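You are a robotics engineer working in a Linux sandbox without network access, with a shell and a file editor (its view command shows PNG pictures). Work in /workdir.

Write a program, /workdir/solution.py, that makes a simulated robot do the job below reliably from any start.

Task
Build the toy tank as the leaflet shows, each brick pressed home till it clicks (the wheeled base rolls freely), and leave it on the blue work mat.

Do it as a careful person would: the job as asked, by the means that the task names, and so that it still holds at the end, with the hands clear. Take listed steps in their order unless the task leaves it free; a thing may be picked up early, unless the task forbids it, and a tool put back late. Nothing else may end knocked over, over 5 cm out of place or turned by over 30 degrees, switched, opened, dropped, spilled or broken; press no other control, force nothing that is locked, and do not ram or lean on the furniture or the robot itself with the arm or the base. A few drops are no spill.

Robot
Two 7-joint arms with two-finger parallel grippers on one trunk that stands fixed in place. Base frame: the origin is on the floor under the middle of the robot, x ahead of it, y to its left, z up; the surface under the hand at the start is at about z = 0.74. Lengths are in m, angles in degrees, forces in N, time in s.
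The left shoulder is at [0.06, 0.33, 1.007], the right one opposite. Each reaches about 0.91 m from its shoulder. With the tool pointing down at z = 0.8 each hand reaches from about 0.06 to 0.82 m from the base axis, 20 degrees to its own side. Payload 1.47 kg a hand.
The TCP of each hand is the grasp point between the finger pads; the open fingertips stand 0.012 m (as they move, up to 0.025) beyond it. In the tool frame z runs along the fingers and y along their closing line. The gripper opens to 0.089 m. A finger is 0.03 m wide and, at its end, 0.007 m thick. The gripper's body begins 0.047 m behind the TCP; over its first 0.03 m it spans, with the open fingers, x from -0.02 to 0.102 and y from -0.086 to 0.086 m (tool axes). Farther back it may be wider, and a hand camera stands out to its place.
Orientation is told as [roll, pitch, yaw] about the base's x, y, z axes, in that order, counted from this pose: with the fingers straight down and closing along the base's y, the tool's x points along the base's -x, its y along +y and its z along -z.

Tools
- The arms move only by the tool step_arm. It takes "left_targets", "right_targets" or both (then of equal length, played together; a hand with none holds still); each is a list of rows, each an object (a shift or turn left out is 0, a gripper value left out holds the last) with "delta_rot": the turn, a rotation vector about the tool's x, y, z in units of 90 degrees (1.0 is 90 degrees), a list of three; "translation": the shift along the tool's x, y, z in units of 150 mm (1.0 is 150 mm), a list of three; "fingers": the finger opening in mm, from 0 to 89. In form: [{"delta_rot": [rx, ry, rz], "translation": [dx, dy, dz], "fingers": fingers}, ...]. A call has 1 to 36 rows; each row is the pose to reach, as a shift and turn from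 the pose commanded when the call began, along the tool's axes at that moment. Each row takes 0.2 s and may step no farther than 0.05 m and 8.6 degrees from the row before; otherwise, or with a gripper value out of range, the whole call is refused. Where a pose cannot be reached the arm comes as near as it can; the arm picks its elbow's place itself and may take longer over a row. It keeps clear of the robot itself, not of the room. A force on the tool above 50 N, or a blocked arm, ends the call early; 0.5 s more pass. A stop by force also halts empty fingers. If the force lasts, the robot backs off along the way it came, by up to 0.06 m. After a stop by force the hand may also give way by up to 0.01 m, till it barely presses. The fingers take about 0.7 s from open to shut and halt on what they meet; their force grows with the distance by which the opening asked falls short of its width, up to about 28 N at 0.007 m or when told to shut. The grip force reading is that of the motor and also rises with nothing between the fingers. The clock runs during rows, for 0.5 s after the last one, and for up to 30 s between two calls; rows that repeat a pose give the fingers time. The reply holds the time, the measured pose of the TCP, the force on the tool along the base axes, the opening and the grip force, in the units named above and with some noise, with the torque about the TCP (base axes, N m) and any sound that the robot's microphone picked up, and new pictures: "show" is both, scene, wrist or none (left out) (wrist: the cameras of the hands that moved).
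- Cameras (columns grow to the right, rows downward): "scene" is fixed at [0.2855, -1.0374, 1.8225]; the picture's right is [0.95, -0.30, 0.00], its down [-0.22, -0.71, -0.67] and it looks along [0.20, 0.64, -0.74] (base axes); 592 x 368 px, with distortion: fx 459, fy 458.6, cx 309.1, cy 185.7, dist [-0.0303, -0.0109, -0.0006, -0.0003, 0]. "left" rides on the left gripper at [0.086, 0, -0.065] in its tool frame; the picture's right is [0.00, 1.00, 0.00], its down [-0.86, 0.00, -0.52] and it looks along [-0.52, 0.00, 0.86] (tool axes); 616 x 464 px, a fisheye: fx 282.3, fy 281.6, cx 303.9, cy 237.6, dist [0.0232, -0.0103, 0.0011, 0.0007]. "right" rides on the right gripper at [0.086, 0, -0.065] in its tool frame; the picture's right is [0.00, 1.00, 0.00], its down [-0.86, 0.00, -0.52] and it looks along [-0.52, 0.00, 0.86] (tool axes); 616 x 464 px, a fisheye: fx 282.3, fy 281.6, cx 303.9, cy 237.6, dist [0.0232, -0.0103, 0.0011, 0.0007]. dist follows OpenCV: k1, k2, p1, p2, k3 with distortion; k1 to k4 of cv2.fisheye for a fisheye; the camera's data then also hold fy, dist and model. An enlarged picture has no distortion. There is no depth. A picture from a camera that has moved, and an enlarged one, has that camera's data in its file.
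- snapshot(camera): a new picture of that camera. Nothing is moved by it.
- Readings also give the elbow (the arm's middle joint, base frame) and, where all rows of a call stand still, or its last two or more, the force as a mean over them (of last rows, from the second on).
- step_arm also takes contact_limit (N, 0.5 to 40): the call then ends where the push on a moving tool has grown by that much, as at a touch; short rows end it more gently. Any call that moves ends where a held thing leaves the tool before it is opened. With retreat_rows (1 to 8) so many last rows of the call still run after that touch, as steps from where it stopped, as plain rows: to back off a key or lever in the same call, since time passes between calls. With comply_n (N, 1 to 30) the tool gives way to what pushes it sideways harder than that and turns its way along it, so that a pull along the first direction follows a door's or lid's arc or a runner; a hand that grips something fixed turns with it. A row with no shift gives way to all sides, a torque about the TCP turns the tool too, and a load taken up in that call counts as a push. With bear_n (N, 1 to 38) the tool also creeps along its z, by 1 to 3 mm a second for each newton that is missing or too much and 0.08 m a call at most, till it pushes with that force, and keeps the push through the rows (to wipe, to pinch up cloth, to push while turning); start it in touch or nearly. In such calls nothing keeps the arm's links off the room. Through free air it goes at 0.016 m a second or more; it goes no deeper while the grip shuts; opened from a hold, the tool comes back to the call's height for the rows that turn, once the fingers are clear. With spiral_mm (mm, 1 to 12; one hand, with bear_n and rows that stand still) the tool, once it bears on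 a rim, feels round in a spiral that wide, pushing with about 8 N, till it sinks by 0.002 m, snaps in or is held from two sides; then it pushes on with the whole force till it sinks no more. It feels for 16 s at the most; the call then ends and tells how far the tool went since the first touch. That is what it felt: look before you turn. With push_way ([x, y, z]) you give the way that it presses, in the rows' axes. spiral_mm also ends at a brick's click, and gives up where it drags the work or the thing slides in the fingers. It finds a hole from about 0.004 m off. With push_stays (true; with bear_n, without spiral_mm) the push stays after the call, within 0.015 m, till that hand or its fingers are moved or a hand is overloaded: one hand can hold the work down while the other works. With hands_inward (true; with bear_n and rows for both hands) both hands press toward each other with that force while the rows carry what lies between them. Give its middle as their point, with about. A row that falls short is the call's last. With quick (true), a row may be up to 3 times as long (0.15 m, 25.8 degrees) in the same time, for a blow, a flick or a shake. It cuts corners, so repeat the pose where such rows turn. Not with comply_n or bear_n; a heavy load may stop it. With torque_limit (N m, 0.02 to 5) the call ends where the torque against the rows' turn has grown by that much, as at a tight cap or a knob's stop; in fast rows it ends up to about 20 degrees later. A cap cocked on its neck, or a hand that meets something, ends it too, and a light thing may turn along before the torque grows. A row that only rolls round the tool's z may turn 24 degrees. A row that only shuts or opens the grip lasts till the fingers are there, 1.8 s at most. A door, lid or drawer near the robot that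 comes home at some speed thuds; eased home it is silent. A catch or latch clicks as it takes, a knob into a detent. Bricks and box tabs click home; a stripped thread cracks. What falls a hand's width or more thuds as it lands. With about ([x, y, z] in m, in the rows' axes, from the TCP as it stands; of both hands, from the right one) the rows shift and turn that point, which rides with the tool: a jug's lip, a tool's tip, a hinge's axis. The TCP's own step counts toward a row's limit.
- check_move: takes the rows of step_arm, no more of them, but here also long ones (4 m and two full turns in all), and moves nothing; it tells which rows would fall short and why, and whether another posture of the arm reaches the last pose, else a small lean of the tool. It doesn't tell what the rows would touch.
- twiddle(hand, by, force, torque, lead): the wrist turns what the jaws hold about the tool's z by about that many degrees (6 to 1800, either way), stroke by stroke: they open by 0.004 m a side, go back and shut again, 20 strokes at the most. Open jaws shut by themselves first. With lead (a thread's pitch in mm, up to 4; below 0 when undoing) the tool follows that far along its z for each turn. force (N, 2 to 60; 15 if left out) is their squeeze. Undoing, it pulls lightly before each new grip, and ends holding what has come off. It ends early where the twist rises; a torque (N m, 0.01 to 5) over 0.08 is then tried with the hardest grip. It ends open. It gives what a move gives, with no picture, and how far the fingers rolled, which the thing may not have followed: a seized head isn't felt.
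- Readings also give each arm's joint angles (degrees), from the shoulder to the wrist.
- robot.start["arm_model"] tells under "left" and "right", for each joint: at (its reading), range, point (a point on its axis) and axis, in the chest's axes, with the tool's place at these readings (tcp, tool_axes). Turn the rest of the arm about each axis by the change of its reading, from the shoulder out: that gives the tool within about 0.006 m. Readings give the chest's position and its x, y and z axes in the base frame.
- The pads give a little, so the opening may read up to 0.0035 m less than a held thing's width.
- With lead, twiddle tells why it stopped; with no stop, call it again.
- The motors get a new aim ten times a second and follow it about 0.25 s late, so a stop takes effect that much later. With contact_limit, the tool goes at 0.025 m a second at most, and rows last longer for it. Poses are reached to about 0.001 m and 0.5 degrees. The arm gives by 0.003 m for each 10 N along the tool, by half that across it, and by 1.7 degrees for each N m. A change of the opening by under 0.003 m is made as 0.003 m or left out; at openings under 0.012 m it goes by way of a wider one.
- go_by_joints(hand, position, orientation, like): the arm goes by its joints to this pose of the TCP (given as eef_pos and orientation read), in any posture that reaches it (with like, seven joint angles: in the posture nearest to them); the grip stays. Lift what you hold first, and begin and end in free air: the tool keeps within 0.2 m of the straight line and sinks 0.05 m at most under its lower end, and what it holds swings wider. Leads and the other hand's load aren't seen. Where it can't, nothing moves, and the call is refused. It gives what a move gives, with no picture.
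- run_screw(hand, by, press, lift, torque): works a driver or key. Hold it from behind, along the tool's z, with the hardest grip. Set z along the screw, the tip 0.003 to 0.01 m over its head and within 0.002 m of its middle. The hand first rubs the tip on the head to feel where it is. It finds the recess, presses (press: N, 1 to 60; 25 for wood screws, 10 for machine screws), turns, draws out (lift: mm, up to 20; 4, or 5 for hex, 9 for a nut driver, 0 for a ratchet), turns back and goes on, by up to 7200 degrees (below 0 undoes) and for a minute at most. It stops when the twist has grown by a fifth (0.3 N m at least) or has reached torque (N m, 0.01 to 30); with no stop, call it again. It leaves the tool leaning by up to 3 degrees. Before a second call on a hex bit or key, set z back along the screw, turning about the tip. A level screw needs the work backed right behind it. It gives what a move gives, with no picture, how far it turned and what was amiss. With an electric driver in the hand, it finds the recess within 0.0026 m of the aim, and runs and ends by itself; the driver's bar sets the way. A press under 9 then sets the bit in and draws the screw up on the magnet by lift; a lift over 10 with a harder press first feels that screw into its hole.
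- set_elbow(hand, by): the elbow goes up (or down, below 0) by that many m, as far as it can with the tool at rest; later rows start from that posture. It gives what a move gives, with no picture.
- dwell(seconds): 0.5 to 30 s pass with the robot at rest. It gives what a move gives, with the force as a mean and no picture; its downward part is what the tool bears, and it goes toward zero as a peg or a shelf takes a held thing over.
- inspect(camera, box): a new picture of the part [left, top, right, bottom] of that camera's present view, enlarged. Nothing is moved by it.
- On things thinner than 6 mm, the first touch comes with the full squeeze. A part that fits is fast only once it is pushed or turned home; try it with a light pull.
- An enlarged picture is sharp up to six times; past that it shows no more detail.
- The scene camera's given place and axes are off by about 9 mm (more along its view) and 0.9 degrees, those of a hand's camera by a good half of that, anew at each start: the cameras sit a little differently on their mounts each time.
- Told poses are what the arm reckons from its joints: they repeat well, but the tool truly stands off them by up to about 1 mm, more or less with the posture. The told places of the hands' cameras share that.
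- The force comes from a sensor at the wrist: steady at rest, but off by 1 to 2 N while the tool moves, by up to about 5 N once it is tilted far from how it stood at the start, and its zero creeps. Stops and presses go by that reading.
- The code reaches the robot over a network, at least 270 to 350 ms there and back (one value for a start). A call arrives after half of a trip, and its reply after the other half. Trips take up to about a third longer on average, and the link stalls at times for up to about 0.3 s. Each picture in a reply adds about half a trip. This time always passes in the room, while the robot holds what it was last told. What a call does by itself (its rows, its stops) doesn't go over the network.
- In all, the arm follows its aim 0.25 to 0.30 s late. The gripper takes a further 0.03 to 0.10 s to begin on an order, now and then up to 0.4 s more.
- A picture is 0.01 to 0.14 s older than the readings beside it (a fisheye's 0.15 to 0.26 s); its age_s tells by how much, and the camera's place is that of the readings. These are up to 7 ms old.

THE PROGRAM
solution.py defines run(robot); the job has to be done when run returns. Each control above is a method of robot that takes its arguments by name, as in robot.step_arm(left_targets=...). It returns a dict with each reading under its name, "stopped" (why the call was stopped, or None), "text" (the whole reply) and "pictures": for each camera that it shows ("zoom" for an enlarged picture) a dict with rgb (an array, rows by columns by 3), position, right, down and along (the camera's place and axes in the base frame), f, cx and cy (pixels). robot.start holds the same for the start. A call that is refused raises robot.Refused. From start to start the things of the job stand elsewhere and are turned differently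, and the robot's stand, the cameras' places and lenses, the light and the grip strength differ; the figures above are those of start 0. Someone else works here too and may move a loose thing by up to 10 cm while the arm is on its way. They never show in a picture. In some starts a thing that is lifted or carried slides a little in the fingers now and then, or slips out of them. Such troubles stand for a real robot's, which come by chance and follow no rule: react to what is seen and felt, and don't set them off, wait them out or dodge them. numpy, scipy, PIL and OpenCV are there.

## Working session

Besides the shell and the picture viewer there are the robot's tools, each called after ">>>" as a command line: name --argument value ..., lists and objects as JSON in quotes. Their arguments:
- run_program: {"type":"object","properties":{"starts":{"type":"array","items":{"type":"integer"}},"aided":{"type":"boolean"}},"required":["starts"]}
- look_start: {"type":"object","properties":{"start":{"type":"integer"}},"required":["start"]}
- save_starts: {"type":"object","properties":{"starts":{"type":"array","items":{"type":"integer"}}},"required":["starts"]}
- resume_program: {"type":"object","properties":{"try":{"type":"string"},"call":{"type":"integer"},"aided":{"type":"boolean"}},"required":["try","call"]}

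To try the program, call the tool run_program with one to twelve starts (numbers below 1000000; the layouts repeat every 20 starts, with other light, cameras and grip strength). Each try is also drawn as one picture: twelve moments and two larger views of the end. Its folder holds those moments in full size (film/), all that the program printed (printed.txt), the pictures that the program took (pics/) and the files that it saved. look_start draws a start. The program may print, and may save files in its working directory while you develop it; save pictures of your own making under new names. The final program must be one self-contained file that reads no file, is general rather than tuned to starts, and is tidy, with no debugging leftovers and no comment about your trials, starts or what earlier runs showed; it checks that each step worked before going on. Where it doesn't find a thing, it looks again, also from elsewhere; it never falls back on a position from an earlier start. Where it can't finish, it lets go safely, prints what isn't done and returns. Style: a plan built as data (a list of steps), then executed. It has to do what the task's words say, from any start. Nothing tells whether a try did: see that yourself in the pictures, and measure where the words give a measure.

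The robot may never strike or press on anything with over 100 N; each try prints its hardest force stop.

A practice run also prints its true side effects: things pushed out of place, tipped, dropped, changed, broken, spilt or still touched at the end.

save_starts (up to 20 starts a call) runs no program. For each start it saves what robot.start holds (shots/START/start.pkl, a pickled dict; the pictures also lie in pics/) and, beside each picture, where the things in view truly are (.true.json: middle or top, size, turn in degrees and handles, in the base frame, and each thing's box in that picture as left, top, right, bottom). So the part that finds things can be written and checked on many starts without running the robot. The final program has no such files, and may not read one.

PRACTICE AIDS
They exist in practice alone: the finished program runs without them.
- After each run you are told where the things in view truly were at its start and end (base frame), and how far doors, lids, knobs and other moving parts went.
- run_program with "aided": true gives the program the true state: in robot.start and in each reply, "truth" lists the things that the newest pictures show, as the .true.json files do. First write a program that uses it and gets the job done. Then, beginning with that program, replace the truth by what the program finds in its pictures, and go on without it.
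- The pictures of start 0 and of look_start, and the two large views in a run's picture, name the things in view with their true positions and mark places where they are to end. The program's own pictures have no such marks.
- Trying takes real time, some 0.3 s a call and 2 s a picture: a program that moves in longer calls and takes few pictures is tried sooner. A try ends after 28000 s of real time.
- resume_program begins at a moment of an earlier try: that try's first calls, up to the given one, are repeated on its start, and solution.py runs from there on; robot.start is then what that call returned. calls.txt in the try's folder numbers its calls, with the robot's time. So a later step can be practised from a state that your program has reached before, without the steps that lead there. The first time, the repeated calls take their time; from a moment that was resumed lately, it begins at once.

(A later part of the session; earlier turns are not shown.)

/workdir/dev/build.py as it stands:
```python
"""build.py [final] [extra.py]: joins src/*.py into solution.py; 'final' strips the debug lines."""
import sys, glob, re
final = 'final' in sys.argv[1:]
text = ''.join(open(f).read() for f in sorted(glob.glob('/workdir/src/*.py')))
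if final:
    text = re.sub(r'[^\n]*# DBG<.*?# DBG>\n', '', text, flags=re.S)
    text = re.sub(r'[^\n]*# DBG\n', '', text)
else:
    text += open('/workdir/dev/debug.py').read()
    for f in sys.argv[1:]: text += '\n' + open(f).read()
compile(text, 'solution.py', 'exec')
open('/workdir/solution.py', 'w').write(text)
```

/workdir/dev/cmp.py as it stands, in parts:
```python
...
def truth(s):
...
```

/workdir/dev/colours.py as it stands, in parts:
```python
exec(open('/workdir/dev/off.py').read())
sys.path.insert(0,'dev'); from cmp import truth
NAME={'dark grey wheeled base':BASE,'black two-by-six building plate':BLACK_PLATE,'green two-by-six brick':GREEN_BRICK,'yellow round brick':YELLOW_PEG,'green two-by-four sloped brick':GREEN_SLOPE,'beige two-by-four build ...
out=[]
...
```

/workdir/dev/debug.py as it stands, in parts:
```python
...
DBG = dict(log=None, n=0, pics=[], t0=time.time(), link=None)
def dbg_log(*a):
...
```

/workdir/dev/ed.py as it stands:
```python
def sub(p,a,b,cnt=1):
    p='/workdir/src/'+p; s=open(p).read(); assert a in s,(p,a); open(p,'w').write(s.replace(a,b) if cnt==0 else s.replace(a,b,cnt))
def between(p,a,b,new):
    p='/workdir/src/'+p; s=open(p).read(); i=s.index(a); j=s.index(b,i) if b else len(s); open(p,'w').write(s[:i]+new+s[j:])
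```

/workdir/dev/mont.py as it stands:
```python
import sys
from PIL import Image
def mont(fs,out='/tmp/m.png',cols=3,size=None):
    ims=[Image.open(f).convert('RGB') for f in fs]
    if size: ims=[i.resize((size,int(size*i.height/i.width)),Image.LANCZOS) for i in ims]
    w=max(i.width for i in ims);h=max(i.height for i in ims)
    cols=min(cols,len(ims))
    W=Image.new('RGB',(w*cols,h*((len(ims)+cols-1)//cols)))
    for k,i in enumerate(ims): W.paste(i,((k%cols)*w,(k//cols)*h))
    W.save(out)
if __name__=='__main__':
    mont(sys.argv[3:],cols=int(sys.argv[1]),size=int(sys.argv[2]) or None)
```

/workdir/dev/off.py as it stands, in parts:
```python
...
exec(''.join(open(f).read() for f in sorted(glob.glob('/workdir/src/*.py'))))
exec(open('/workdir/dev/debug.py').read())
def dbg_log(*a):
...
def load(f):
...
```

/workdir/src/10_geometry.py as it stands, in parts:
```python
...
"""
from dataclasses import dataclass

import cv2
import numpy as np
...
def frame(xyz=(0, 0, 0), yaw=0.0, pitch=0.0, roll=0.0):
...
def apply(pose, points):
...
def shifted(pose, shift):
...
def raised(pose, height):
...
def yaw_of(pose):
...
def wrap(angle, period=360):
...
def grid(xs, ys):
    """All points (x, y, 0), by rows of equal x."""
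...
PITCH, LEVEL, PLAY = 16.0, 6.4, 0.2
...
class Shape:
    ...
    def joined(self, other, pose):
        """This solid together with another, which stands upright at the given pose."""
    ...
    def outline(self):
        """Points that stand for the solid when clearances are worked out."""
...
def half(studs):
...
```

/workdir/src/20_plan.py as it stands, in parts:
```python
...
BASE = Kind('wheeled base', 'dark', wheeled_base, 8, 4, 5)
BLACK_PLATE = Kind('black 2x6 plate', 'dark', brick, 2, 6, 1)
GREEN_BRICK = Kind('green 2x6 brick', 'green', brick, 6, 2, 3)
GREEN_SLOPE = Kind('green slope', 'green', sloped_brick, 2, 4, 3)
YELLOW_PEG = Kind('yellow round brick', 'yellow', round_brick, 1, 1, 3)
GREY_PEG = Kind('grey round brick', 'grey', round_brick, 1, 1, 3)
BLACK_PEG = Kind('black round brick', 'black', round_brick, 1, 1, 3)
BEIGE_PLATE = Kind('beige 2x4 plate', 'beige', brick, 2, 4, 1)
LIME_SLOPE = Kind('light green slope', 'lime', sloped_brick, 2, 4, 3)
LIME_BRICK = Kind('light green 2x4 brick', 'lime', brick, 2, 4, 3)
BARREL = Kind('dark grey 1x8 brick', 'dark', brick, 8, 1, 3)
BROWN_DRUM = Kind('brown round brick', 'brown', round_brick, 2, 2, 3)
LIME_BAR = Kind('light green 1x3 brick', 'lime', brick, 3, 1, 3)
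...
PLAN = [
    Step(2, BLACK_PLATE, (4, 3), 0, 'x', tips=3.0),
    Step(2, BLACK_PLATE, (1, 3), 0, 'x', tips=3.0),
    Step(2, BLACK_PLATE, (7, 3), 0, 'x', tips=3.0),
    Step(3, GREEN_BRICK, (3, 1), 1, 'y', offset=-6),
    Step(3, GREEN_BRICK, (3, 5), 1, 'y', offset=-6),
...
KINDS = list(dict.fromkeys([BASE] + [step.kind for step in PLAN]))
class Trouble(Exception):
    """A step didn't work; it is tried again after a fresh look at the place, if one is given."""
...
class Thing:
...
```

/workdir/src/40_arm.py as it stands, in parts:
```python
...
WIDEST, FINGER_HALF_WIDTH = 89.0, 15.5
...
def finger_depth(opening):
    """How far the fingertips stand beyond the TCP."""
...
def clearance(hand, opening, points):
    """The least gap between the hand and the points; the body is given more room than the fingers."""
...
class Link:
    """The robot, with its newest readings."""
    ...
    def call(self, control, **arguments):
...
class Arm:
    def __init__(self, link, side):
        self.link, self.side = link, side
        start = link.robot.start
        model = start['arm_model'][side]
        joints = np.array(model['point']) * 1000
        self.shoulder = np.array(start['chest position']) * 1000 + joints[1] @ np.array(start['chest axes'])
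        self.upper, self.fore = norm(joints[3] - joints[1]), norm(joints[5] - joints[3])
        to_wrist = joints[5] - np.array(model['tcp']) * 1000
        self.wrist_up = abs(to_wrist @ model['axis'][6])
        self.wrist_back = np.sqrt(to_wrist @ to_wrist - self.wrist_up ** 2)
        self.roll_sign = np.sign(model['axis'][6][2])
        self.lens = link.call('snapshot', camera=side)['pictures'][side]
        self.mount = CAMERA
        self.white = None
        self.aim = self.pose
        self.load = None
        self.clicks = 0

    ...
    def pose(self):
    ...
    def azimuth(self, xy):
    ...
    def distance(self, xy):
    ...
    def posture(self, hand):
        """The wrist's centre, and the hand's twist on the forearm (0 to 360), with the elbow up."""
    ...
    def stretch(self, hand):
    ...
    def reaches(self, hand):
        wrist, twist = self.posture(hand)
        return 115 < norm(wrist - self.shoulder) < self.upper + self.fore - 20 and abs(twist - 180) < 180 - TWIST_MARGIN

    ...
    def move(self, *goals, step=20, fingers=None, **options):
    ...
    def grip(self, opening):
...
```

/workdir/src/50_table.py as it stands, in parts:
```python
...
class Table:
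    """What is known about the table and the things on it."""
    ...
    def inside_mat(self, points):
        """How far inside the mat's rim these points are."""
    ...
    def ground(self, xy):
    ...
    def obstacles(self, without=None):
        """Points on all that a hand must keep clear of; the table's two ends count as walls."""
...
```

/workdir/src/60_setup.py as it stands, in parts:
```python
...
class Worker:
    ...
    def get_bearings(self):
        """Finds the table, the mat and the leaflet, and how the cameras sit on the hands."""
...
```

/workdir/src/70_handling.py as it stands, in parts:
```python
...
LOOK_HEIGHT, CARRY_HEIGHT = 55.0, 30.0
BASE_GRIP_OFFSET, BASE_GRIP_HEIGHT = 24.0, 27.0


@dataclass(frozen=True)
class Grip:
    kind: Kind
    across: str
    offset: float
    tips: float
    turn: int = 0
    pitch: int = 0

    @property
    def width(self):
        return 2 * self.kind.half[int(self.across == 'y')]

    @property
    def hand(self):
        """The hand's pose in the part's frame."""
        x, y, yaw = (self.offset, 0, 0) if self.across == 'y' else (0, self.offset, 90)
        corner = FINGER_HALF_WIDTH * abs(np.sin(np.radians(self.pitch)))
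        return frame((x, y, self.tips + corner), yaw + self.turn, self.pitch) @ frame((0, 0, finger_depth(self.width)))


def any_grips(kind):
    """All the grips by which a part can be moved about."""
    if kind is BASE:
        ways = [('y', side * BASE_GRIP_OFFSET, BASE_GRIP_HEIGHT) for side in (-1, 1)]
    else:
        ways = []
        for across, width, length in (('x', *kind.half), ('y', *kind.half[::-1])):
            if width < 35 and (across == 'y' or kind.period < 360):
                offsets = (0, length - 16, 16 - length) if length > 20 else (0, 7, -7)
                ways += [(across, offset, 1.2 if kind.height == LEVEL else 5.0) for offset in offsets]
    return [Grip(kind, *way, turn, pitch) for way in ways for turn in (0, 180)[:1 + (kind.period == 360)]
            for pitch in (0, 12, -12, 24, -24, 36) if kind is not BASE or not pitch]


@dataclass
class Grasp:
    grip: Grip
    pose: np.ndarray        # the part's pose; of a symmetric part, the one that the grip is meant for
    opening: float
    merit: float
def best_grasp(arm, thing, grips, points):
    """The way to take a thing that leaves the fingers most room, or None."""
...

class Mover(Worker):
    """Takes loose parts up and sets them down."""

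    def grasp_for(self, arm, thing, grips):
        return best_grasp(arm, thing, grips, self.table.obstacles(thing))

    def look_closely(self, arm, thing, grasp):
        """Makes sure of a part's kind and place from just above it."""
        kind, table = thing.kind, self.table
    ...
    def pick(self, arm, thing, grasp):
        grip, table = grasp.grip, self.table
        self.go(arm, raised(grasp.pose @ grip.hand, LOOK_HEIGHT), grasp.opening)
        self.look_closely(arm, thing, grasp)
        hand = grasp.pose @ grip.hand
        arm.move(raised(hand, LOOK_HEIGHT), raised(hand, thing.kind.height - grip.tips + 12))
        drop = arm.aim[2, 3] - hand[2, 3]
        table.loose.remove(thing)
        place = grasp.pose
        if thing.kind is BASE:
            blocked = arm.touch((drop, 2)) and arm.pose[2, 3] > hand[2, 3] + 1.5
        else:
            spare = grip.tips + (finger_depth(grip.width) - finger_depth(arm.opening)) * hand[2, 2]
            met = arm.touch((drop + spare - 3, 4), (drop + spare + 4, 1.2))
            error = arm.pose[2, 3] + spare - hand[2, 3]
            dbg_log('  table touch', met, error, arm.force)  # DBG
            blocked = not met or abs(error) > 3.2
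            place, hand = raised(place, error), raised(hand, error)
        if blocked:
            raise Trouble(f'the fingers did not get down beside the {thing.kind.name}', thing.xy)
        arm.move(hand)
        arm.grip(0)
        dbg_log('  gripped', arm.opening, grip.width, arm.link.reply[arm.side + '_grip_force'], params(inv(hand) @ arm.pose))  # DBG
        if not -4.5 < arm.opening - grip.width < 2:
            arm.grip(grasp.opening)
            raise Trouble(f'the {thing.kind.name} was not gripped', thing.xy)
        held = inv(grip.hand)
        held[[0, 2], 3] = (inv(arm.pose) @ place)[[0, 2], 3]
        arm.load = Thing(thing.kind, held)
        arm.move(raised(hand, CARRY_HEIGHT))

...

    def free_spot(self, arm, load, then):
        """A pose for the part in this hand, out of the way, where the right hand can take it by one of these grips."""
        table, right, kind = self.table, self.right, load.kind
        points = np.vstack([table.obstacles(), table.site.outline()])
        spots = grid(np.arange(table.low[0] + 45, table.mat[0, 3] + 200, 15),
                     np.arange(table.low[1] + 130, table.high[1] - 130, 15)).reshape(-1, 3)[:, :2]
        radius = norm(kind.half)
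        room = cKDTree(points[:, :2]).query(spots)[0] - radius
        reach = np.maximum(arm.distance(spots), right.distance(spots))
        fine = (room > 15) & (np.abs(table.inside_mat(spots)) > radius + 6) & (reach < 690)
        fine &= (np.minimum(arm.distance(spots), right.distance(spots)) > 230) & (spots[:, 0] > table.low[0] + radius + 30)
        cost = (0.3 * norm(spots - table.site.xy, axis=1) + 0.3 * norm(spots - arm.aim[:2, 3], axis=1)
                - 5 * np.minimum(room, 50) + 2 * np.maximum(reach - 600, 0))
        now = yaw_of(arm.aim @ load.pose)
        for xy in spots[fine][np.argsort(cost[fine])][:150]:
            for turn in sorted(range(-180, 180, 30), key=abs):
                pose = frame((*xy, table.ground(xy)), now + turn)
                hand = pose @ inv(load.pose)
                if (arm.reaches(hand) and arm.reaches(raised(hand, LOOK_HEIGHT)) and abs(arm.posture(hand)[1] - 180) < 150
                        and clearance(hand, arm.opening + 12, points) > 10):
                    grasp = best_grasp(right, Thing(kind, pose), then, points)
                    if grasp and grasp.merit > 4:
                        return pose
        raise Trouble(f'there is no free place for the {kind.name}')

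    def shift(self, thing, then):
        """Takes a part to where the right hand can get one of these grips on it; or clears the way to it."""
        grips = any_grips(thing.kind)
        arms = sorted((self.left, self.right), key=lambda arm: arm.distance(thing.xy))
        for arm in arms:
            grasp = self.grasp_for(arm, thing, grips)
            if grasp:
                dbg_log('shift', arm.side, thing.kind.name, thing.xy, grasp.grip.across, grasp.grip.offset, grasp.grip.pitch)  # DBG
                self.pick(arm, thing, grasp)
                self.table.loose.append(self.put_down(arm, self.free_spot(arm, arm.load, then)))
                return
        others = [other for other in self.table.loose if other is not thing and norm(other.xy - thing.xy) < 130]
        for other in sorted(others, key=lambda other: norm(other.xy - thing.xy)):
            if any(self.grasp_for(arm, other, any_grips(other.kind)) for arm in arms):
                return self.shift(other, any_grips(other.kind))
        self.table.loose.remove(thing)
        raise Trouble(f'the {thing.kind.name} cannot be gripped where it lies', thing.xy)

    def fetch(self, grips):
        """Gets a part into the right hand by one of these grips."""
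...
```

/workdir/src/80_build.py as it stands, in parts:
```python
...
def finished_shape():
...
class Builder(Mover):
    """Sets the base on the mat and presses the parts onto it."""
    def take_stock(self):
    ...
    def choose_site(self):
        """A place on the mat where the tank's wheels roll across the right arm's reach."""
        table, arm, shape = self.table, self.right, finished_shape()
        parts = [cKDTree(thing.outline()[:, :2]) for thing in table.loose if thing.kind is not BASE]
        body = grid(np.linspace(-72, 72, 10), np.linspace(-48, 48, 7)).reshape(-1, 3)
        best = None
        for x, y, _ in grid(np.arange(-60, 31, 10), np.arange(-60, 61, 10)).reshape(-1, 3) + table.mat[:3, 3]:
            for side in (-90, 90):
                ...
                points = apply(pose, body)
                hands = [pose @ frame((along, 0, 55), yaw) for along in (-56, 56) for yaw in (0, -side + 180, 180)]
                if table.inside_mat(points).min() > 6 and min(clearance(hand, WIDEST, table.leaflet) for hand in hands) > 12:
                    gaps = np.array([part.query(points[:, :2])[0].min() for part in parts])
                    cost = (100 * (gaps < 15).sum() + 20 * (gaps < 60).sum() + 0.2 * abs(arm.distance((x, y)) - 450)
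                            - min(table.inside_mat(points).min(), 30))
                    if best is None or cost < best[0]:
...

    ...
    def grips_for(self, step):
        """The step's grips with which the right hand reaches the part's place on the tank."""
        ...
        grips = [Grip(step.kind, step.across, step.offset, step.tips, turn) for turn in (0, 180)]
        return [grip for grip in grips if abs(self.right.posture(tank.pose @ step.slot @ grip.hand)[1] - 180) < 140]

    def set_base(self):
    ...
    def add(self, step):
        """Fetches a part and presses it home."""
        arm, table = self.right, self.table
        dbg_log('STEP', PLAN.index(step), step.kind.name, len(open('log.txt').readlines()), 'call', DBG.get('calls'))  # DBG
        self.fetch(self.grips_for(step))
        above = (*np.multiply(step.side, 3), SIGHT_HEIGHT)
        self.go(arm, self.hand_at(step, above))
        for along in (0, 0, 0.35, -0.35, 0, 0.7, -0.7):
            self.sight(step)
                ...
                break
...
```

```bash
cd /workdir && cat > dev/plan_sim.py <<'E'
exec(open('/workdir/dev/off.py').read())
sys.path.insert(0,'/workdir/dev'); from cmp import truth
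NAME={'dark grey wheeled base':(BASE,0),'black two-by-six building plate':(BLACK_PLATE,90),'green two-by-six brick':(GREEN_BRICK,0),'yellow round brick':(YELLOW_PEG,0),'green two-by-four sloped brick':(GREEN_SLOPE,0),'beige two-by-four building plate':(BEIGE_PLATE,90),'grey round brick':(GREY_PEG,0),'light green two-by-four sloped brick':(LIME_SLOPE,0),'light green two-by-four brick':(LIME_BRICK,90),'brown round brick':(BROWN_DRUM,0),'dark grey one-by-eight brick':(BARREL,0)}
import json,time
class FakeRobot:
    class Refused(Exception): pass
    def __init__(s,n): s.start=pickle.load(open(f'/workdir/shots/{n}/start.pkl','rb'))
    def snapshot(s,camera): return {'pictures':{camera:None}}
class Fake(Builder):
    log=[]
    def pick(self,arm,thing,grasp):
        self.table.loose.remove(thing); arm.load=Thing(thing.kind,inv(grasp.grip.hand)); arm.aim=raised(grasp.pose@grasp.grip.hand,30)
        if grasp.grip.pitch or grasp.merit<3: self.log.append(f'{thing.kind.name}/{arm.side[0]} p{grasp.grip.pitch} m{grasp.merit:.1f}')
    def put_down(self,arm,pose):
        l=arm.load; arm.load=None; self.n[arm.side]+=1; return Thing(l.kind,pose,l.shape)
for s in map(int,sys.argv[1:] or range(20)):
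    t0=time.time(); w=Fake(FakeRobot(s)); T=w.table; w.log=[]; w.n={'left':0,'right':0}
    for a in (w.left,w.right): a.link.reply[a.side+'_width']=0.032
    m=json.load(open(glob.glob(f'/workdir/shots/{s}/pics/*scene*.true.json')[0]))['things'][0]['top']
    T.mat=frame(np.array(m)*1000); T.mat_half=np.array([120,135.]); T.low=T.mat[:2,3]+(-240,-700); T.high=T.mat[:2,3]+(400,700)
    face = grid(np.arange(0, 271, 15), np.linspace(-0.53, 0.53, 30) * 420).reshape(-1, 3)
    T.leaflet=apply(shifted(T.mat,(215,0)), np.c_[face[:, 0] * 0.5, face[:, 1], face[:, 0]])
    for n,p,yaw in truth(s):
        k,o=NAME[n]; T.loose.append(Thing(k,frame((*p[:2],T.ground(p)),yaw+o)))
    try:
        w.set_base()
        for st in PLAN:
            if any(t.kind is st.kind for t in T.loose):
                w.fetch(w.grips_for(st)); w.right.load=None
            T.tank.shape=T.tank.shape.joined(st.kind.shape,st.slot)
    except Trouble as e: w.log.append('TROUBLE '+str(e))
    print(s,(T.site.xy-T.mat[:2,3]).round(),round(w.right.distance(T.site.xy)),w.n,w.log,'%.1fs'%(time.time()-t0))
E
python dev/plan_sim.py 2>&1 | tail -30
```

```text
0 [-10. -10.] 551 {'left': 5, 'right': 1} ['green slope/l p-12 m7.1'] 1.9s
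1 [-10. -10.] 619 {'left': 7, 'right': 1} [] 1.0s
2 [  0. -10.] 448 {'left': 2, 'right': 1} [] 0.5s
3 [ 20. -20.] 534 {'left': 5, 'right': 1} [] 0.6s
4 [20. 20.] 618 {'left': 6, 'right': 2} [] 2.8s
5 [10. 20.] 447 {'left': 2, 'right': 1} [] 0.6s
6 [-10. -10.] 577 {'left': 0, 'right': 1} ['TROUBLE there is no free place for the black 2x6 plate'] 2.4s
7 [-20. -20.] 561 {'left': 5, 'right': 1} [] 0.4s
8 [-10. -20.] 478 {'left': 3, 'right': 1} [] 0.7s
9 [-10.  10.] 604 {'left': 5, 'right': 1} [] 2.7s
10 [-20. -10.] 474 {'left': 3, 'right': 1} [] 0.8s
11 [ 30. -20.] 483 {'left': 2, 'right': 1} [] 0.5s
12 [-20. -20.] 607 {'left': 0, 'right': 0} ['TROUBLE the wheeled base cannot be gripped where it lies'] 0.8s
13 [-20.   0.] 503 {'left': 2, 'right': 1} [] 4.2s
14 [10. 20.] 538 {'left': 4, 'right': 1} [] 0.8s
15 [-10. -20.] 590 {'left': 0, 'right': 1} ['TROUBLE there is no free place for the black 2x6 plate'] 2.0s
16 [-10.  10.] 582 {'left': 0, 'right': 1} ['TROUBLE there is no free place for the black 2x6 plate'] 2.0s
17 [-10. -10.] 528 {'left': 4, 'right': 1} [] 2.9s
18 [10. 20.] 515 {'left': 2, 'right': 1} [] 0.7s
19 [  0. -10.] 602 {'left': 3, 'right': 1} [] 0.8s
```

```bash
cd /workdir && cat > /tmp/a.py <<'E'
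src=open('/workdir/dev/plan_sim.py').read(); exec(src[:src.index('for s in map')])
for s in range(20):
    w=Fake(FakeRobot(s))
    for n,p,yaw in truth(s):
        k,o=NAME[n]; a=min((w.left,w.right),key=lambda a:a.distance(p))
        if a.distance(p)>670:
            th=Thing(k,frame((*p[:2],740),yaw+o)); g=best_grasp(a,th,any_grips(k),np.zeros((0,3)))
            print(s,k.name,a.side,round(a.distance(p)),'x axis off radial',round(wrap(yaw+o-a.azimuth(p),180)), g and (g.grip.across,g.grip.offset,g.grip.pitch,round(a.stretch(g.pose@g.grip.hand))))
print(a.upper+a.fore,a.wrist_up,a.wrist_back)
E
python /tmp/a.py
```

```text
0 green slope left 710 x axis off radial -36 ('y', 0, 12, 592)
4 light green 2x4 brick left 696 x axis off radial 42 ('y', 0, 0, 620)
7 beige 2x4 plate right 692 x axis off radial -7 ('y', 0, 0, 616)
12 wheeled base right 722 x axis off radial -31 None
12 black 2x6 plate left 681 x axis off radial -81 ('x', 0, 0, 605)
12 green 2x6 brick left 790 x axis off radial 67 None
14 light green 2x4 brick left 674 x axis off radial 37 ('y', 0, 0, 598)
16 black 2x6 plate left 768 x axis off radial -84 ('x', np.float64(31.799999999999997), 12, 606)
17 green 2x6 brick left 677 x axis off radial 57 ('y', 0, 0, 601)
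19 wheeled base right 704 x axis off radial -74 ('y', 24.0, 0, 622)
19 black 2x6 plate right 686 x axis off radial 10 ('x', 0, 0, 610)
19 green 2x6 brick left 678 x axis off radial 52 ('y', 0, 0, 602)
648.7833791050498 246.79882000000003 76.10441804920134
```

```bash
cd /workdir && python - <<'E'
import sys; sys.path.insert(0,'dev')
from ed import *
between('70_handling.py','@dataclass(frozen=True)\nclass Grip','class Mover','''@dataclass(frozen=True)
class Grip:
    kind: Kind
    across: str
    offset: float
    tips: float
    turn: int = 0
    pitch: int = 0          # the hand leans about its closing line, to reach farther
    skew: int = 0           # the fingers come at an angle, and turn the part as they shut

    @property
    def width(self):
        return 2 * self.kind.half[int(self.across == 'y')]

    @property
    def span(self):
        """The opening at which the fingers meet the part."""
        return (self.width + 40 * abs(np.sin(np.radians(self.skew)))) / np.cos(np.radians(self.skew))

    @property
    def awkwardness(self):
        return abs(self.pitch) + 2 * abs(self.skew)

    def hand(self, shut=True):
        """The hand's pose in the part's frame."""
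        x, y, yaw = (self.offset, 0, 0) if self.across == 'y' else (0, self.offset, 90)
        corner = FINGER_HALF_WIDTH * abs(np.sin(np.radians(self.pitch)))
        tips = frame((x, y, self.tips + corner), yaw + self.turn + (0 if shut else self.skew), self.pitch)
        return tips @ frame((0, 0, finger_depth(self.width)))


def any_grips(kind):
    """All the grips by which a part can be moved about."""
    if kind is BASE:
        return [Grip(kind, 'y', side * BASE_GRIP_OFFSET, BASE_GRIP_HEIGHT, 0, pitch) for side in (-1, 1) for pitch in (0, 8, -8)]
    grips = []
    for across, width, length in (('x', *kind.half), ('y', *kind.half[::-1])):
        if width < 35 and (across == 'y' or kind.period < 360):
            offsets = (0, length - 16, 16 - length) if length > 20 else (0, 7, -7)
            skews = (0, 18, -18, 36, -36) if length > width else (0,)
            grips += [Grip(kind, across, offset, 1.2 if kind.height == LEVEL else 5.0, turn, pitch, skew)
                      for offset, turn, pitch, skew in product(offsets, range(0, kind.period, 180), PITCHES, skews)]
    return grips


@dataclass
class Grasp:
    grip: Grip
    pose: np.ndarray        # the part's pose; of a symmetric part, the one that the grip is meant for
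    opening: float
    merit: float

    @property
    def hand(self):
        return self.pose @ self.grip.hand(shut=False)


def best_grasp(arm, thing, grips, points):
    """Of the least awkward ways to take a thing, the one that leaves the fingers most room; or None."""
    points = points[norm(points[:, :2] - thing.xy, axis=1) < 330]
    poses = [thing.pose @ frame(yaw=turn) for turn in range(0, 360, thing.kind.period)]
    best = None
    for grip in sorted(grips, key=lambda grip: grip.awkwardness):
        if best and grip.awkwardness > best.grip.awkwardness:
            break
        for pose, hand in zip(poses, poses @ grip.hand(shut=False)):
            if arm.reaches(hand) and arm.reaches(raised(hand, LOOK_HEIGHT)):
                for slack in (16, 12, 8):
                    gap = clearance(raised(hand, -min(grip.tips, 6)), grip.span + slack, points)
                    merit = min(gap, slack / 2) - abs(arm.posture(hand)[1] - 180) / 150 - abs(grip.offset) / 20
                    if gap > 2 and (best is None or merit > best.merit):
                        best = Grasp(grip, pose, grip.span + slack, merit)
                    if gap > slack / 2:
                        break
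    return best


''')
sub('70_handling.py','BASE_GRIP_OFFSET,','PITCHES = 0, 12, -12, 24, -24, 36\nBASE_GRIP_OFFSET,')
sub('10_geometry.py','from dataclasses import dataclass\n','from dataclasses import dataclass\nfrom itertools import product\n')
sub('70_handling.py','raised(grasp.pose @ grip.hand, LOOK_HEIGHT)','raised(grasp.hand, LOOK_HEIGHT)')
sub('70_handling.py','hand = grasp.pose @ grip.hand\n','hand = grasp.hand\n')
sub('70_handling.py','        place = grasp.pose\n','')
sub('70_handling.py','place, hand = raised(place, error), raised(hand, error)','hand = raised(hand, error)')
between('70_handling.py','        held = inv(grip.hand)','        arm.move(raised(hand, CARRY','''        arm.load = Thing(thing.kind, shifted(inv(grip.hand()), (inv(arm.pose) @ hand)[:3, 3] * (1, 0, 1)))
''')
between('70_handling.py','    def free_spot','    def shift','''    def free_spot(self, arm, load, then):
        """A clear place for the part in this hand, where the right hand can take it by one of these grips."""
        table, right, kind = self.table, self.right, load.kind
        points = np.vstack([table.obstacles(), table.site.outline()])
        nearest = cKDTree(points[:, :2])
        spots = grid(np.arange(table.low[0] + 30, table.mat[0, 3] + 200, 14),
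                     np.arange(table.low[1] + 130, table.high[1] - 130, 14)).reshape(-1, 3)
        reach = np.array([arm.distance(spots), right.distance(spots)])
        spots = spots[(reach.min(0) > 230) & (reach.max(0) < 700)]
        far = np.maximum(arm.distance(spots), right.distance(spots))
        way = norm(spots[:, :2] - table.site.xy, axis=1) + norm(spots[:, :2] - arm.aim[:2, 3], axis=1)
        options = []
        for turn in range(-180, 180, 30):
            yaw = yaw_of(arm.aim @ load.pose) + turn
            feet = spots[:, None] + apply(frame(yaw=yaw), kind.footprint)
            room, inside = nearest.query(feet[..., :2], distance_upper_bound=50)[0].min(1), table.inside_mat(feet)
            fine = (room > 16) & ((inside > 7).all(1) | (inside < -9).all(1)) & (feet[..., 0].min(1) > table.low[0] + 30)
            cost = 0.2 * way + 0.1 * abs(turn) - 5 * np.minimum(room, 50) + np.maximum(far - 620, 0)
            options += [(cost[i], *spots[i, :2], yaw) for i in np.flatnonzero(fine)]
        for _, x, y, yaw in sorted(options)[:3000]:
            pose = frame((x, y, table.ground((x, y))), yaw)
            hand = pose @ inv(load.pose)
            if (arm.reaches(hand) and arm.reaches(raised(hand, LOOK_HEIGHT)) and abs(arm.posture(hand)[1] - 180) < 155
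                    and clearance(hand, arm.opening + 12, points) > 6):
                grasp = best_grasp(right, Thing(kind, pose), then, points)
                if grasp and grasp.merit > 2.5:
                    return pose
        raise Trouble(f'there is no free place for the {kind.name}')

''')
sub('80_build.py','step.slot @ grip.hand)','step.slot @ grip.hand())')
sub('80_build.py','0.2 * abs(arm.distance((x, y)) - 450)','0.5 * abs(arm.distance((x, y)) - 440)')
sub('80_build.py','table.inside_mat(points).min() > 6 and','table.inside_mat(points).min() > 8 and')
sub('80_build.py','min(table.inside_mat(points).min(), 30))','min(table.inside_mat(points).min(), 18))')
sub('40_arm.py','self.upper + self.fore - 20 and','self.upper + self.fore - 12 and')
E
sed -i 's/inv(grasp.grip.hand))/inv(grasp.grip.hand()))/; s/raised(grasp.pose@grasp.grip.hand,30)/raised(grasp.hand,30)/; s/p{grasp.grip.pitch}/p{grasp.grip.pitch} s{grasp.grip.skew}/' dev/plan_sim.py; python dev/plan_sim.py 2>&1 | tail -30
```

```text
0 [-20. -30.] 532 {'left': 4, 'right': 1} ['green slope/l p-12 s0 m7.1'] 5.4s
1 [-20. -20.] 605 {'left': 7, 'right': 1} [] 1.8s
2 [  0. -30.] 438 {'left': 2, 'right': 1} [] 0.8s
3 [-30. -20.] 487 {'left': 4, 'right': 1} [] 1.5s
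4 [10. 30.] 616 {'left': 6, 'right': 1} ['black 2x6 plate/r p0 s0 m1.5'] 4.7s
5 [ 20. -20.] 440 {'left': 1, 'right': 1} [] 0.7s
6 [-20. -30.] 558 {'left': 6, 'right': 1} [] 3.8s
7 [-30. -30.] 548 {'left': 5, 'right': 1} [] 1.1s
8 [-10. -30.] 474 {'left': 3, 'right': 1} [] 1.2s
9 [-20.  10.] 595 {'left': 5, 'right': 1} [] 4.5s
10 [-30. -10.] 465 {'left': 2, 'right': 1} [] 2.6s
11 [-20.   0.] 440 {'left': 2, 'right': 1} [] 3.1s
12 [-30. -30.] 594 {'left': 6, 'right': 1} ['green 2x6 brick/l p36 s-18 m7.5'] 1.9s
13 [-20.   0.] 503 {'left': 2, 'right': 1} [] 4.5s
14 [ 0. 30.] 533 {'left': 4, 'right': 1} [] 1.3s
15 [-10. -30.] 586 {'left': 5, 'right': 1} [] 1.1s
16 [-30.   0.] 559 {'left': 3, 'right': 1} ['black 2x6 plate/l p24 s0 m6.3'] 2.6s
17 [-20. -10.] 519 {'left': 4, 'right': 1} [] 5.4s
18 [-20. -20.] 469 {'left': 2, 'right': 1} [] 1.1s
19 [-40. -30.] 559 {'left': 3, 'right': 1} [] 1.2s
```

```bash
cd /workdir && cat >> dev/debug.py <<'E'
def dbg_checkpoint(w, n, name=None):
    T = w.table; pack = lambda t: t and (t.kind.name, t.pose)
    pickle.dump(dict(table={**T.__dict__, 'loose': [pack(t) for t in T.loose], 'tank': pack(T.tank), 'site': pack(T.site)}, n=n, calls=DBG['calls'],
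                     arms={a.side: {k: v for k, v in a.__dict__.items() if k not in ('link', 'load')} | dict(load=pack(a.load), out=a in w.out) for a in (w.left, w.right)}),
                open('ck%s.pkl' % (name or '%02d' % n), 'wb'))
    dbg_log('CHECKPOINT', name or n, 'call', DBG['calls'])
def dbg_restore(robot, path):
    st = pickle.load(open(path, 'rb')); K = {k.name: k for k in KINDS}; un = lambda p: p and Thing(K[p[0]], p[1])
    w = Builder.__new__(Builder); w.link = Link(robot); w.out = set(); DBG['link'] = w.link; DBG['calls'] = st['calls']
    for side, d in st['arms'].items():
        a = Arm.__new__(Arm); a.__dict__.update(d); a.link = w.link; a.load = un(d['load']); setattr(w, side, a)
        if d['out']: w.out.add(a)
    T = w.table = Table(); T.__dict__.update(st['table']); T.loose = [un(p) for p in T.loose]; T.tank = un(T.tank); T.site = un(T.site)
    if T.site: T.site.shape = finished_shape()
    for step in PLAN[:max(st['n'], 0)]: T.tank.shape = T.tank.shape.joined(step.kind.shape, step.slot)
    w.done = PLAN[:max(st['n'], 0)]
    if 'left_eef_pos' not in w.link.reply: w.link.call('dwell', seconds=0.5)
    return w, st['n']
E
python - <<'E'
import sys; sys.path.insert(0,'dev')
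from ed import *
sub('80_build.py',"""        dbg_log('STEP', PLAN.index(step), step.kind.name, len(open('log.txt').readlines()), 'call', DBG.get('calls'))  # DBG
""","""        dbg_log('STEP', PLAN.index(step), step.kind.name)  # DBG
""")
sub('80_build.py',"""        for along in (0, 0,""","""        dbg_checkpoint(self, PLAN.index(step), 'h%02d' % PLAN.index(step))  # DBG
        for along in (0, 0,""")
E
cat > dev/t_first.py <<'E'
def run(robot):
    w = Builder(robot)
    try:
        w.get_bearings(); w.take_stock()
        pickle.dump(dict(loose=[(t.kind.name,t.pose) for t in w.table.loose]), open('things.pkl','wb'))
        dbg_checkpoint(w, -1)
        w.set_base()
        for i, step in enumerate(PLAN):
            dbg_checkpoint(w, i); w.add(step)
    except Trouble as t:
        print('TROUBLE', t); dbg_log('TROUBLE', t)
    print(time.time()-DBG['t0'])
E
python dev/build.py dev/t_first.py
```

```text
(no output)
```

>>> run_program --starts '[2,11]'

```text
start 2: the program ran to its end; ended at 180 s after 108 calls; force stops 0; side effects: none; picture: runs/021_start2/film.png
truly, at the start (base frame, m): blue work mat top [0.45, -0.1, 0.742], turned -90.0 degrees; dark grey wheeled base middle [0.613, -0.382, 0.758], turned 103.0 degrees; black two-by-six building plate middle [0.534, 0.212, 0.745], turned 10.0 degrees; black two-by-six building plate middle [0.346, 0.199, 0.745], turned -105.0 degrees; black two-by-six building plate middle [0.296, -0.335, 0.745], turned 125.0 degrees; green two-by-six brick middle [0.329, 0.314, 0.752], turned -99.0 degrees; green two-by-six brick middle [0.463, 0.082, 0.752], turned -179.0 degrees; yellow round brick middle [0.334, 0.453, 0.752], turned 101.0 degrees; yellow round brick middle [0.372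, -0.383, 0.752], turned -85.0 degrees; green two-by-four sloped brick middle [0.286, -0.016, 0.752], turned -95.0 degrees; beige two-by-four building plate middle [0.457, -0.551, 0.745], turned -159.0 degrees; grey round brick middle [0.249, 0.202, 0.752], turned 117.0 degrees; light green two-by-four sloped brick middle [0.48, -0.4, 0.752], turned 79.0 degrees; light green two-by-four brick middle [0.263, 0.107, 0.752], turned -76.0 degrees; brown round brick middle [0.265, -0.437, 0.752], turned -130.0 degrees; dark grey one-by-eight brick middle [0.264, -0.143, 0.752], turned 130.0 degrees
truly, at the end (base frame, m): blue work mat top [0.45, -0.1, 0.742], turned -90.0 degrees; dark grey wheeled base middle [0.612, -0.383, 0.758], turned 103.0 degrees; black two-by-six building plate middle [0.534, 0.212, 0.745], turned 10.0 degrees; black two-by-six building plate middle [0.346, 0.199, 0.745], turned -105.0 degrees; black two-by-six building plate middle [0.296, -0.335, 0.745], turned 125.0 degrees; green two-by-six brick middle [0.329, 0.314, 0.752], turned -99.0 degrees; green two-by-six brick middle [0.463, 0.082, 0.752], turned -179.0 degrees; yellow round brick middle [0.334, 0.453, 0.752], turned 101.0 degrees; yellow round brick middle [0.372, -0.383, 0.752], turned -85.0 degrees; green two-by-four sloped brick middle [0.286, -0.016, 0.752], turned -95.0 degrees; beige two-by-four building plate middle [0.457, -0.551, 0.745], turned -159.0 degrees; grey round brick middle [0.249, 0.202, 0.752], turned 117.0 degrees; light green two-by-four sloped brick middle [0.48, -0.4, 0.752], turned 79.0 degrees; light green two-by-four brick middle [0.263, 0.107, 0.752], turned -76.0 degrees; brown round brick middle [0.265, -0.437, 0.752], turned -130.0 degrees; dark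 grey one-by-eight brick middle [0.264, -0.143, 0.752], turned 130.0 degrees
TROUBLE the right hand was stopped: stopped in row 4 (right hand): the held thing left the tool; the commanded pose is now the measured one
184.13905215263367

start 11: the program ran to its end; ended at 232 s after 144 calls; force stops 0; side effects: show tank is still touched; picture: runs/021_start11/film.png
truly, at the start (base frame, m): blue work mat top [0.5, -0.2, 0.742], turned -90.0 degrees; dark grey wheeled base middle [0.564, -0.53, 0.758], turned -167.0 degrees; black two-by-six building plate middle [0.545, 0.016, 0.745], turned 56.0 degrees; black two-by-six building plate middle [0.368, -0.116, 0.747], turned 6.0 degrees; black two-by-six building plate middle [0.534, -0.409, 0.745], turned 137.0 degrees; green two-by-six brick middle [0.6, 0.202, 0.752], turned 79.0 degrees; green two-by-six brick middle [0.509, 0.191, 0.752], turned -149.0 degrees; yellow round brick middle [0.449, -0.052, 0.752], turned -163.0 degrees; yellow round brick middle [0.306, -0.648, 0.752], turned 117.0 degrees; green two-by-four sloped brick middle [0.449, 0.072, 0.752], turned 108.0 degrees; beige two-by-four building plate middle [0.37, -0.588, 0.745], turned 42.0 degrees; grey round brick middle [0.33, -0.275, 0.752], turned 164.0 degrees; light green two-by-four sloped brick middle [0.526, -0.672, 0.752], turned 45.0 degrees; light green two-by-four brick middle [0.454, 0.32, 0.752], turned 143.0 degrees; brown round brick middle [0.443, -0.675, 0.752], turned -173.0 degrees; dark grey one-by-eight brick middle [0.321, -0.446, 0.752], turned 68.0 degrees
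truly, at the end (base frame, m): dark grey wheeled base middle [0.481, -0.199, 0.769], turned -73.0 degrees; black two-by-six building plate middle [0.545, 0.016, 0.745], turned 56.0 degrees; black two-by-six building plate middle [0.481, -0.199, 0.791], turned 17.0 degrees; black two-by-six building plate middle [0.534, -0.409, 0.745], turned 137.0 degrees; green two-by-six brick middle [0.6, 0.202, 0.752], turned 79.0 degrees; green two-by-six brick middle [0.509, 0.191, 0.752], turned -149.0 degrees; yellow round brick middle [0.449, -0.052, 0.752], turned -163.0 degrees; yellow round brick middle [0.306, -0.648, 0.752], turned 117.0 degrees; green two-by-four sloped brick middle [0.449, 0.072, 0.752], turned 108.0 degrees; beige two-by-four building plate middle [0.37, -0.588, 0.745], turned 42.0 degrees; grey round brick middle [0.33, -0.275, 0.752], turned 164.0 degrees; light green two-by-four sloped brick middle [0.526, -0.672, 0.752], turned 45.0 degrees; light green two-by-four brick middle [0.454, 0.32, 0.752], turned 143.0 degrees; brown round brick middle [0.443, -0.675, 0.752], turned -173.0 degrees; dark grey one-by-eight brick middle [0.321, -0.446, 0.752], turned 68.0 degrees; light green one-by-three brick middle [0.36, -0.007, 0.752], turned 18.0 degrees
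TROUBLE the tank is not where it was
247.76451063156128
```

```bash
cd /workdir && python dev/cmp.py runs/021_start*; for s in 2 11; do sed -n '/CHECKPOINT -1/,$p' runs/021_start$s/log.txt | grep -v "guess\|colour" | cut -c1-170 | sed 's/; the commanded.*//'| head -90; done
```

```text
runs/021_start11 15 20 mean [0.68 0.35] rms [0.53 1.65] max 2.6 [] [('light green 1x3 brick', [361.0, -5.0]), ('black round brick', [298.0, 36.0]), ('black round brick', [509.0, 131.0]), ('beige round plate', [411.0, -366.0]), ('green 2x3 plate', [395.0, -511.0])]
runs/021_start2 15 20 mean [-0.17  0.2 ] rms [1.79 0.79] max 2.7 [] [('light green 1x3 brick', [425.0, 220.0]), ('black round brick', [632.0, 304.0]), ('black round brick', [294.0, 30.0]), ('beige round plate', [478.0, -288.0]), ('green 2x3 plate', [373.0, -539.0])]
[161|173] CHECKPOINT -1 call 100
[161|173] site [  0. -30.] -62.70 438.85 -16.79
[161|174] fetch wheeled base [ 614.62 -382.27] 0 79.60 6.34
[170|179]   close look wheeled base [ 0.94  1.38 -0.47  0.22 -0.27  0.03] 0.93
[178|183]   gripped 63.60 63.60 28.10 [ 0.2  -0.07 -0.44 -0.   -0.2  -0.06]
[180|184]   reply right stopped in row 4 (right hand): the held thing left the tool
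[180|184] TROUBLE the right hand was stopped: stopped in row 4 (right hand): the held thing left the tool
[157|172] CHECKPOINT -1 call 102
[157|173] site [-20.   0.] -72.72 438.38 2.81
[157|177] fetch wheeled base [ 564.94 -530.92] 0 79.60 6.58
[165|181]   close look wheeled base [ 0.77 -1.08  0.18 -0.04 -0.08 -0.09] 0.83
[174|185]   gripped 63.60 63.60 28.10 [ 0.45  0.41 -0.54 -0.3   0.1   0.13]
[183|192]   reply right stopped in row 12 (right hand): the force on the tool changed by as much as was asked
[186|194] CHECKPOINT 0 call 113
[186|194] STEP 0 black 2x6 plate
[186|194] fetch black 2x6 plate [ 368.35 -116.45] 180 47.60 7.80
[190|198]   close look black 2x6 plate [-0.39 -1.55  0.09  0.13 -0.04  0.07] 0.80
[195|200]   reply right stopped in row 8 (right hand): the force on the tool changed by as much as was asked
[195|200]   table touch True 1.65 [0.2 0.4 0.2]
[198|204]   gripped 31.50 31.60 27.80 [ 0.14 -0.33 -0.03  0.   -0.1   0.07]
[203|210] CHECKPOINT h00 call 121
[203|212]   load [-0.74 -0.05 -0.02] [-0.03  0.73  0.11] 0.77
[203|212]   tank [-0.35 -0.65 -0.12 -0.   -0.   -0.14] 0.88
[209|218]     settle [-0.12 -0.72 -0.2 ] -0.05
[210|219]     settle [ 0.78 -0.22 -0.2 ] -0.05
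[211|221]     settle [ 0.08  0.88 -0.2 ] -0.05
[212|222]     settle [-0.72  0.18 -0.2 ] -0.05
[214|223]     feel [-0.69 -0.97  5.45  0.33 -0.17  0.05] [0. 0. 0.]
[215|225]     feel [-0.62 -1.1   4.45  0.33 -0.17  0.05] [0.  0.1 0.1]
[216|226]     feel [-0.37 -0.91  3.25  0.43 -0.17  0.05] [2.1 0.9 2. ]
[217|228]     feel [-0.28 -0.94  3.25  0.43 -0.17  0.05] [2.5 0.9 1.9]
[219|229]     feel [-0.47 -0.98  3.04  0.23 -0.17  0.05] [-0.2  0.   5.6]
[220|232]     feel [-0.47 -0.98  3.04  0.23 -0.17  0.05] [-0.6 -0.1  5.9]
[221|233]     feel [-0.47 -0.98  3.04  0.23 -0.17  0.05] [-0.7 -0.1  6.1]
[222|234]     feel [-0.95 -0.88  2.64  0.13 -0.17  0.05] [-2.9 -1.   7.7]
[224|235]     feel [-0.63 -0.86  2.54  0.23  0.03  0.05] [-3.4 -1.1  8.2]
[225|237]     feel [-0.63 -0.86  2.54  0.23  0.03  0.05] [-3.1 -1.   7.9]
[226|239]     feel [-0.63 -0.86  2.54  0.23  0.03  0.05] [-4.3 -1.3  6.6]
[228|241]     feel [-0.63 -0.86  2.54  0.23  0.03  0.05] [-4.5 -1.4  6.8]
[229|243]     feel [-0.63 -0.86  2.54  0.23  0.03  0.05] [-4.4 -1.2  6.9]
[230|245]     feel [-0.96 -0.74  2.54  0.23 -0.07  0.05] [-6.1 -2.1  7.7]
[232|248]   load [-1.19  0.09 -0.05] [-0.01  0.45 -0.01] 0.72
[232|248]   tank [ 2.89 -1.95 -0.03  0.    0.   -0.19] 0.34
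[232|248] TROUBLE the tank is not where it was
```

```bash
cd /workdir && ls runs/021_start11/v*; python dev/mont.py 3 616 runs/021_start11/v*sight* runs/021_start11/v*pick*
```

```text
runs/021_start11/v059_pick.jpg
runs/021_start11/v060_pick.jpg
runs/021_start11/v061_sight.jpg
```

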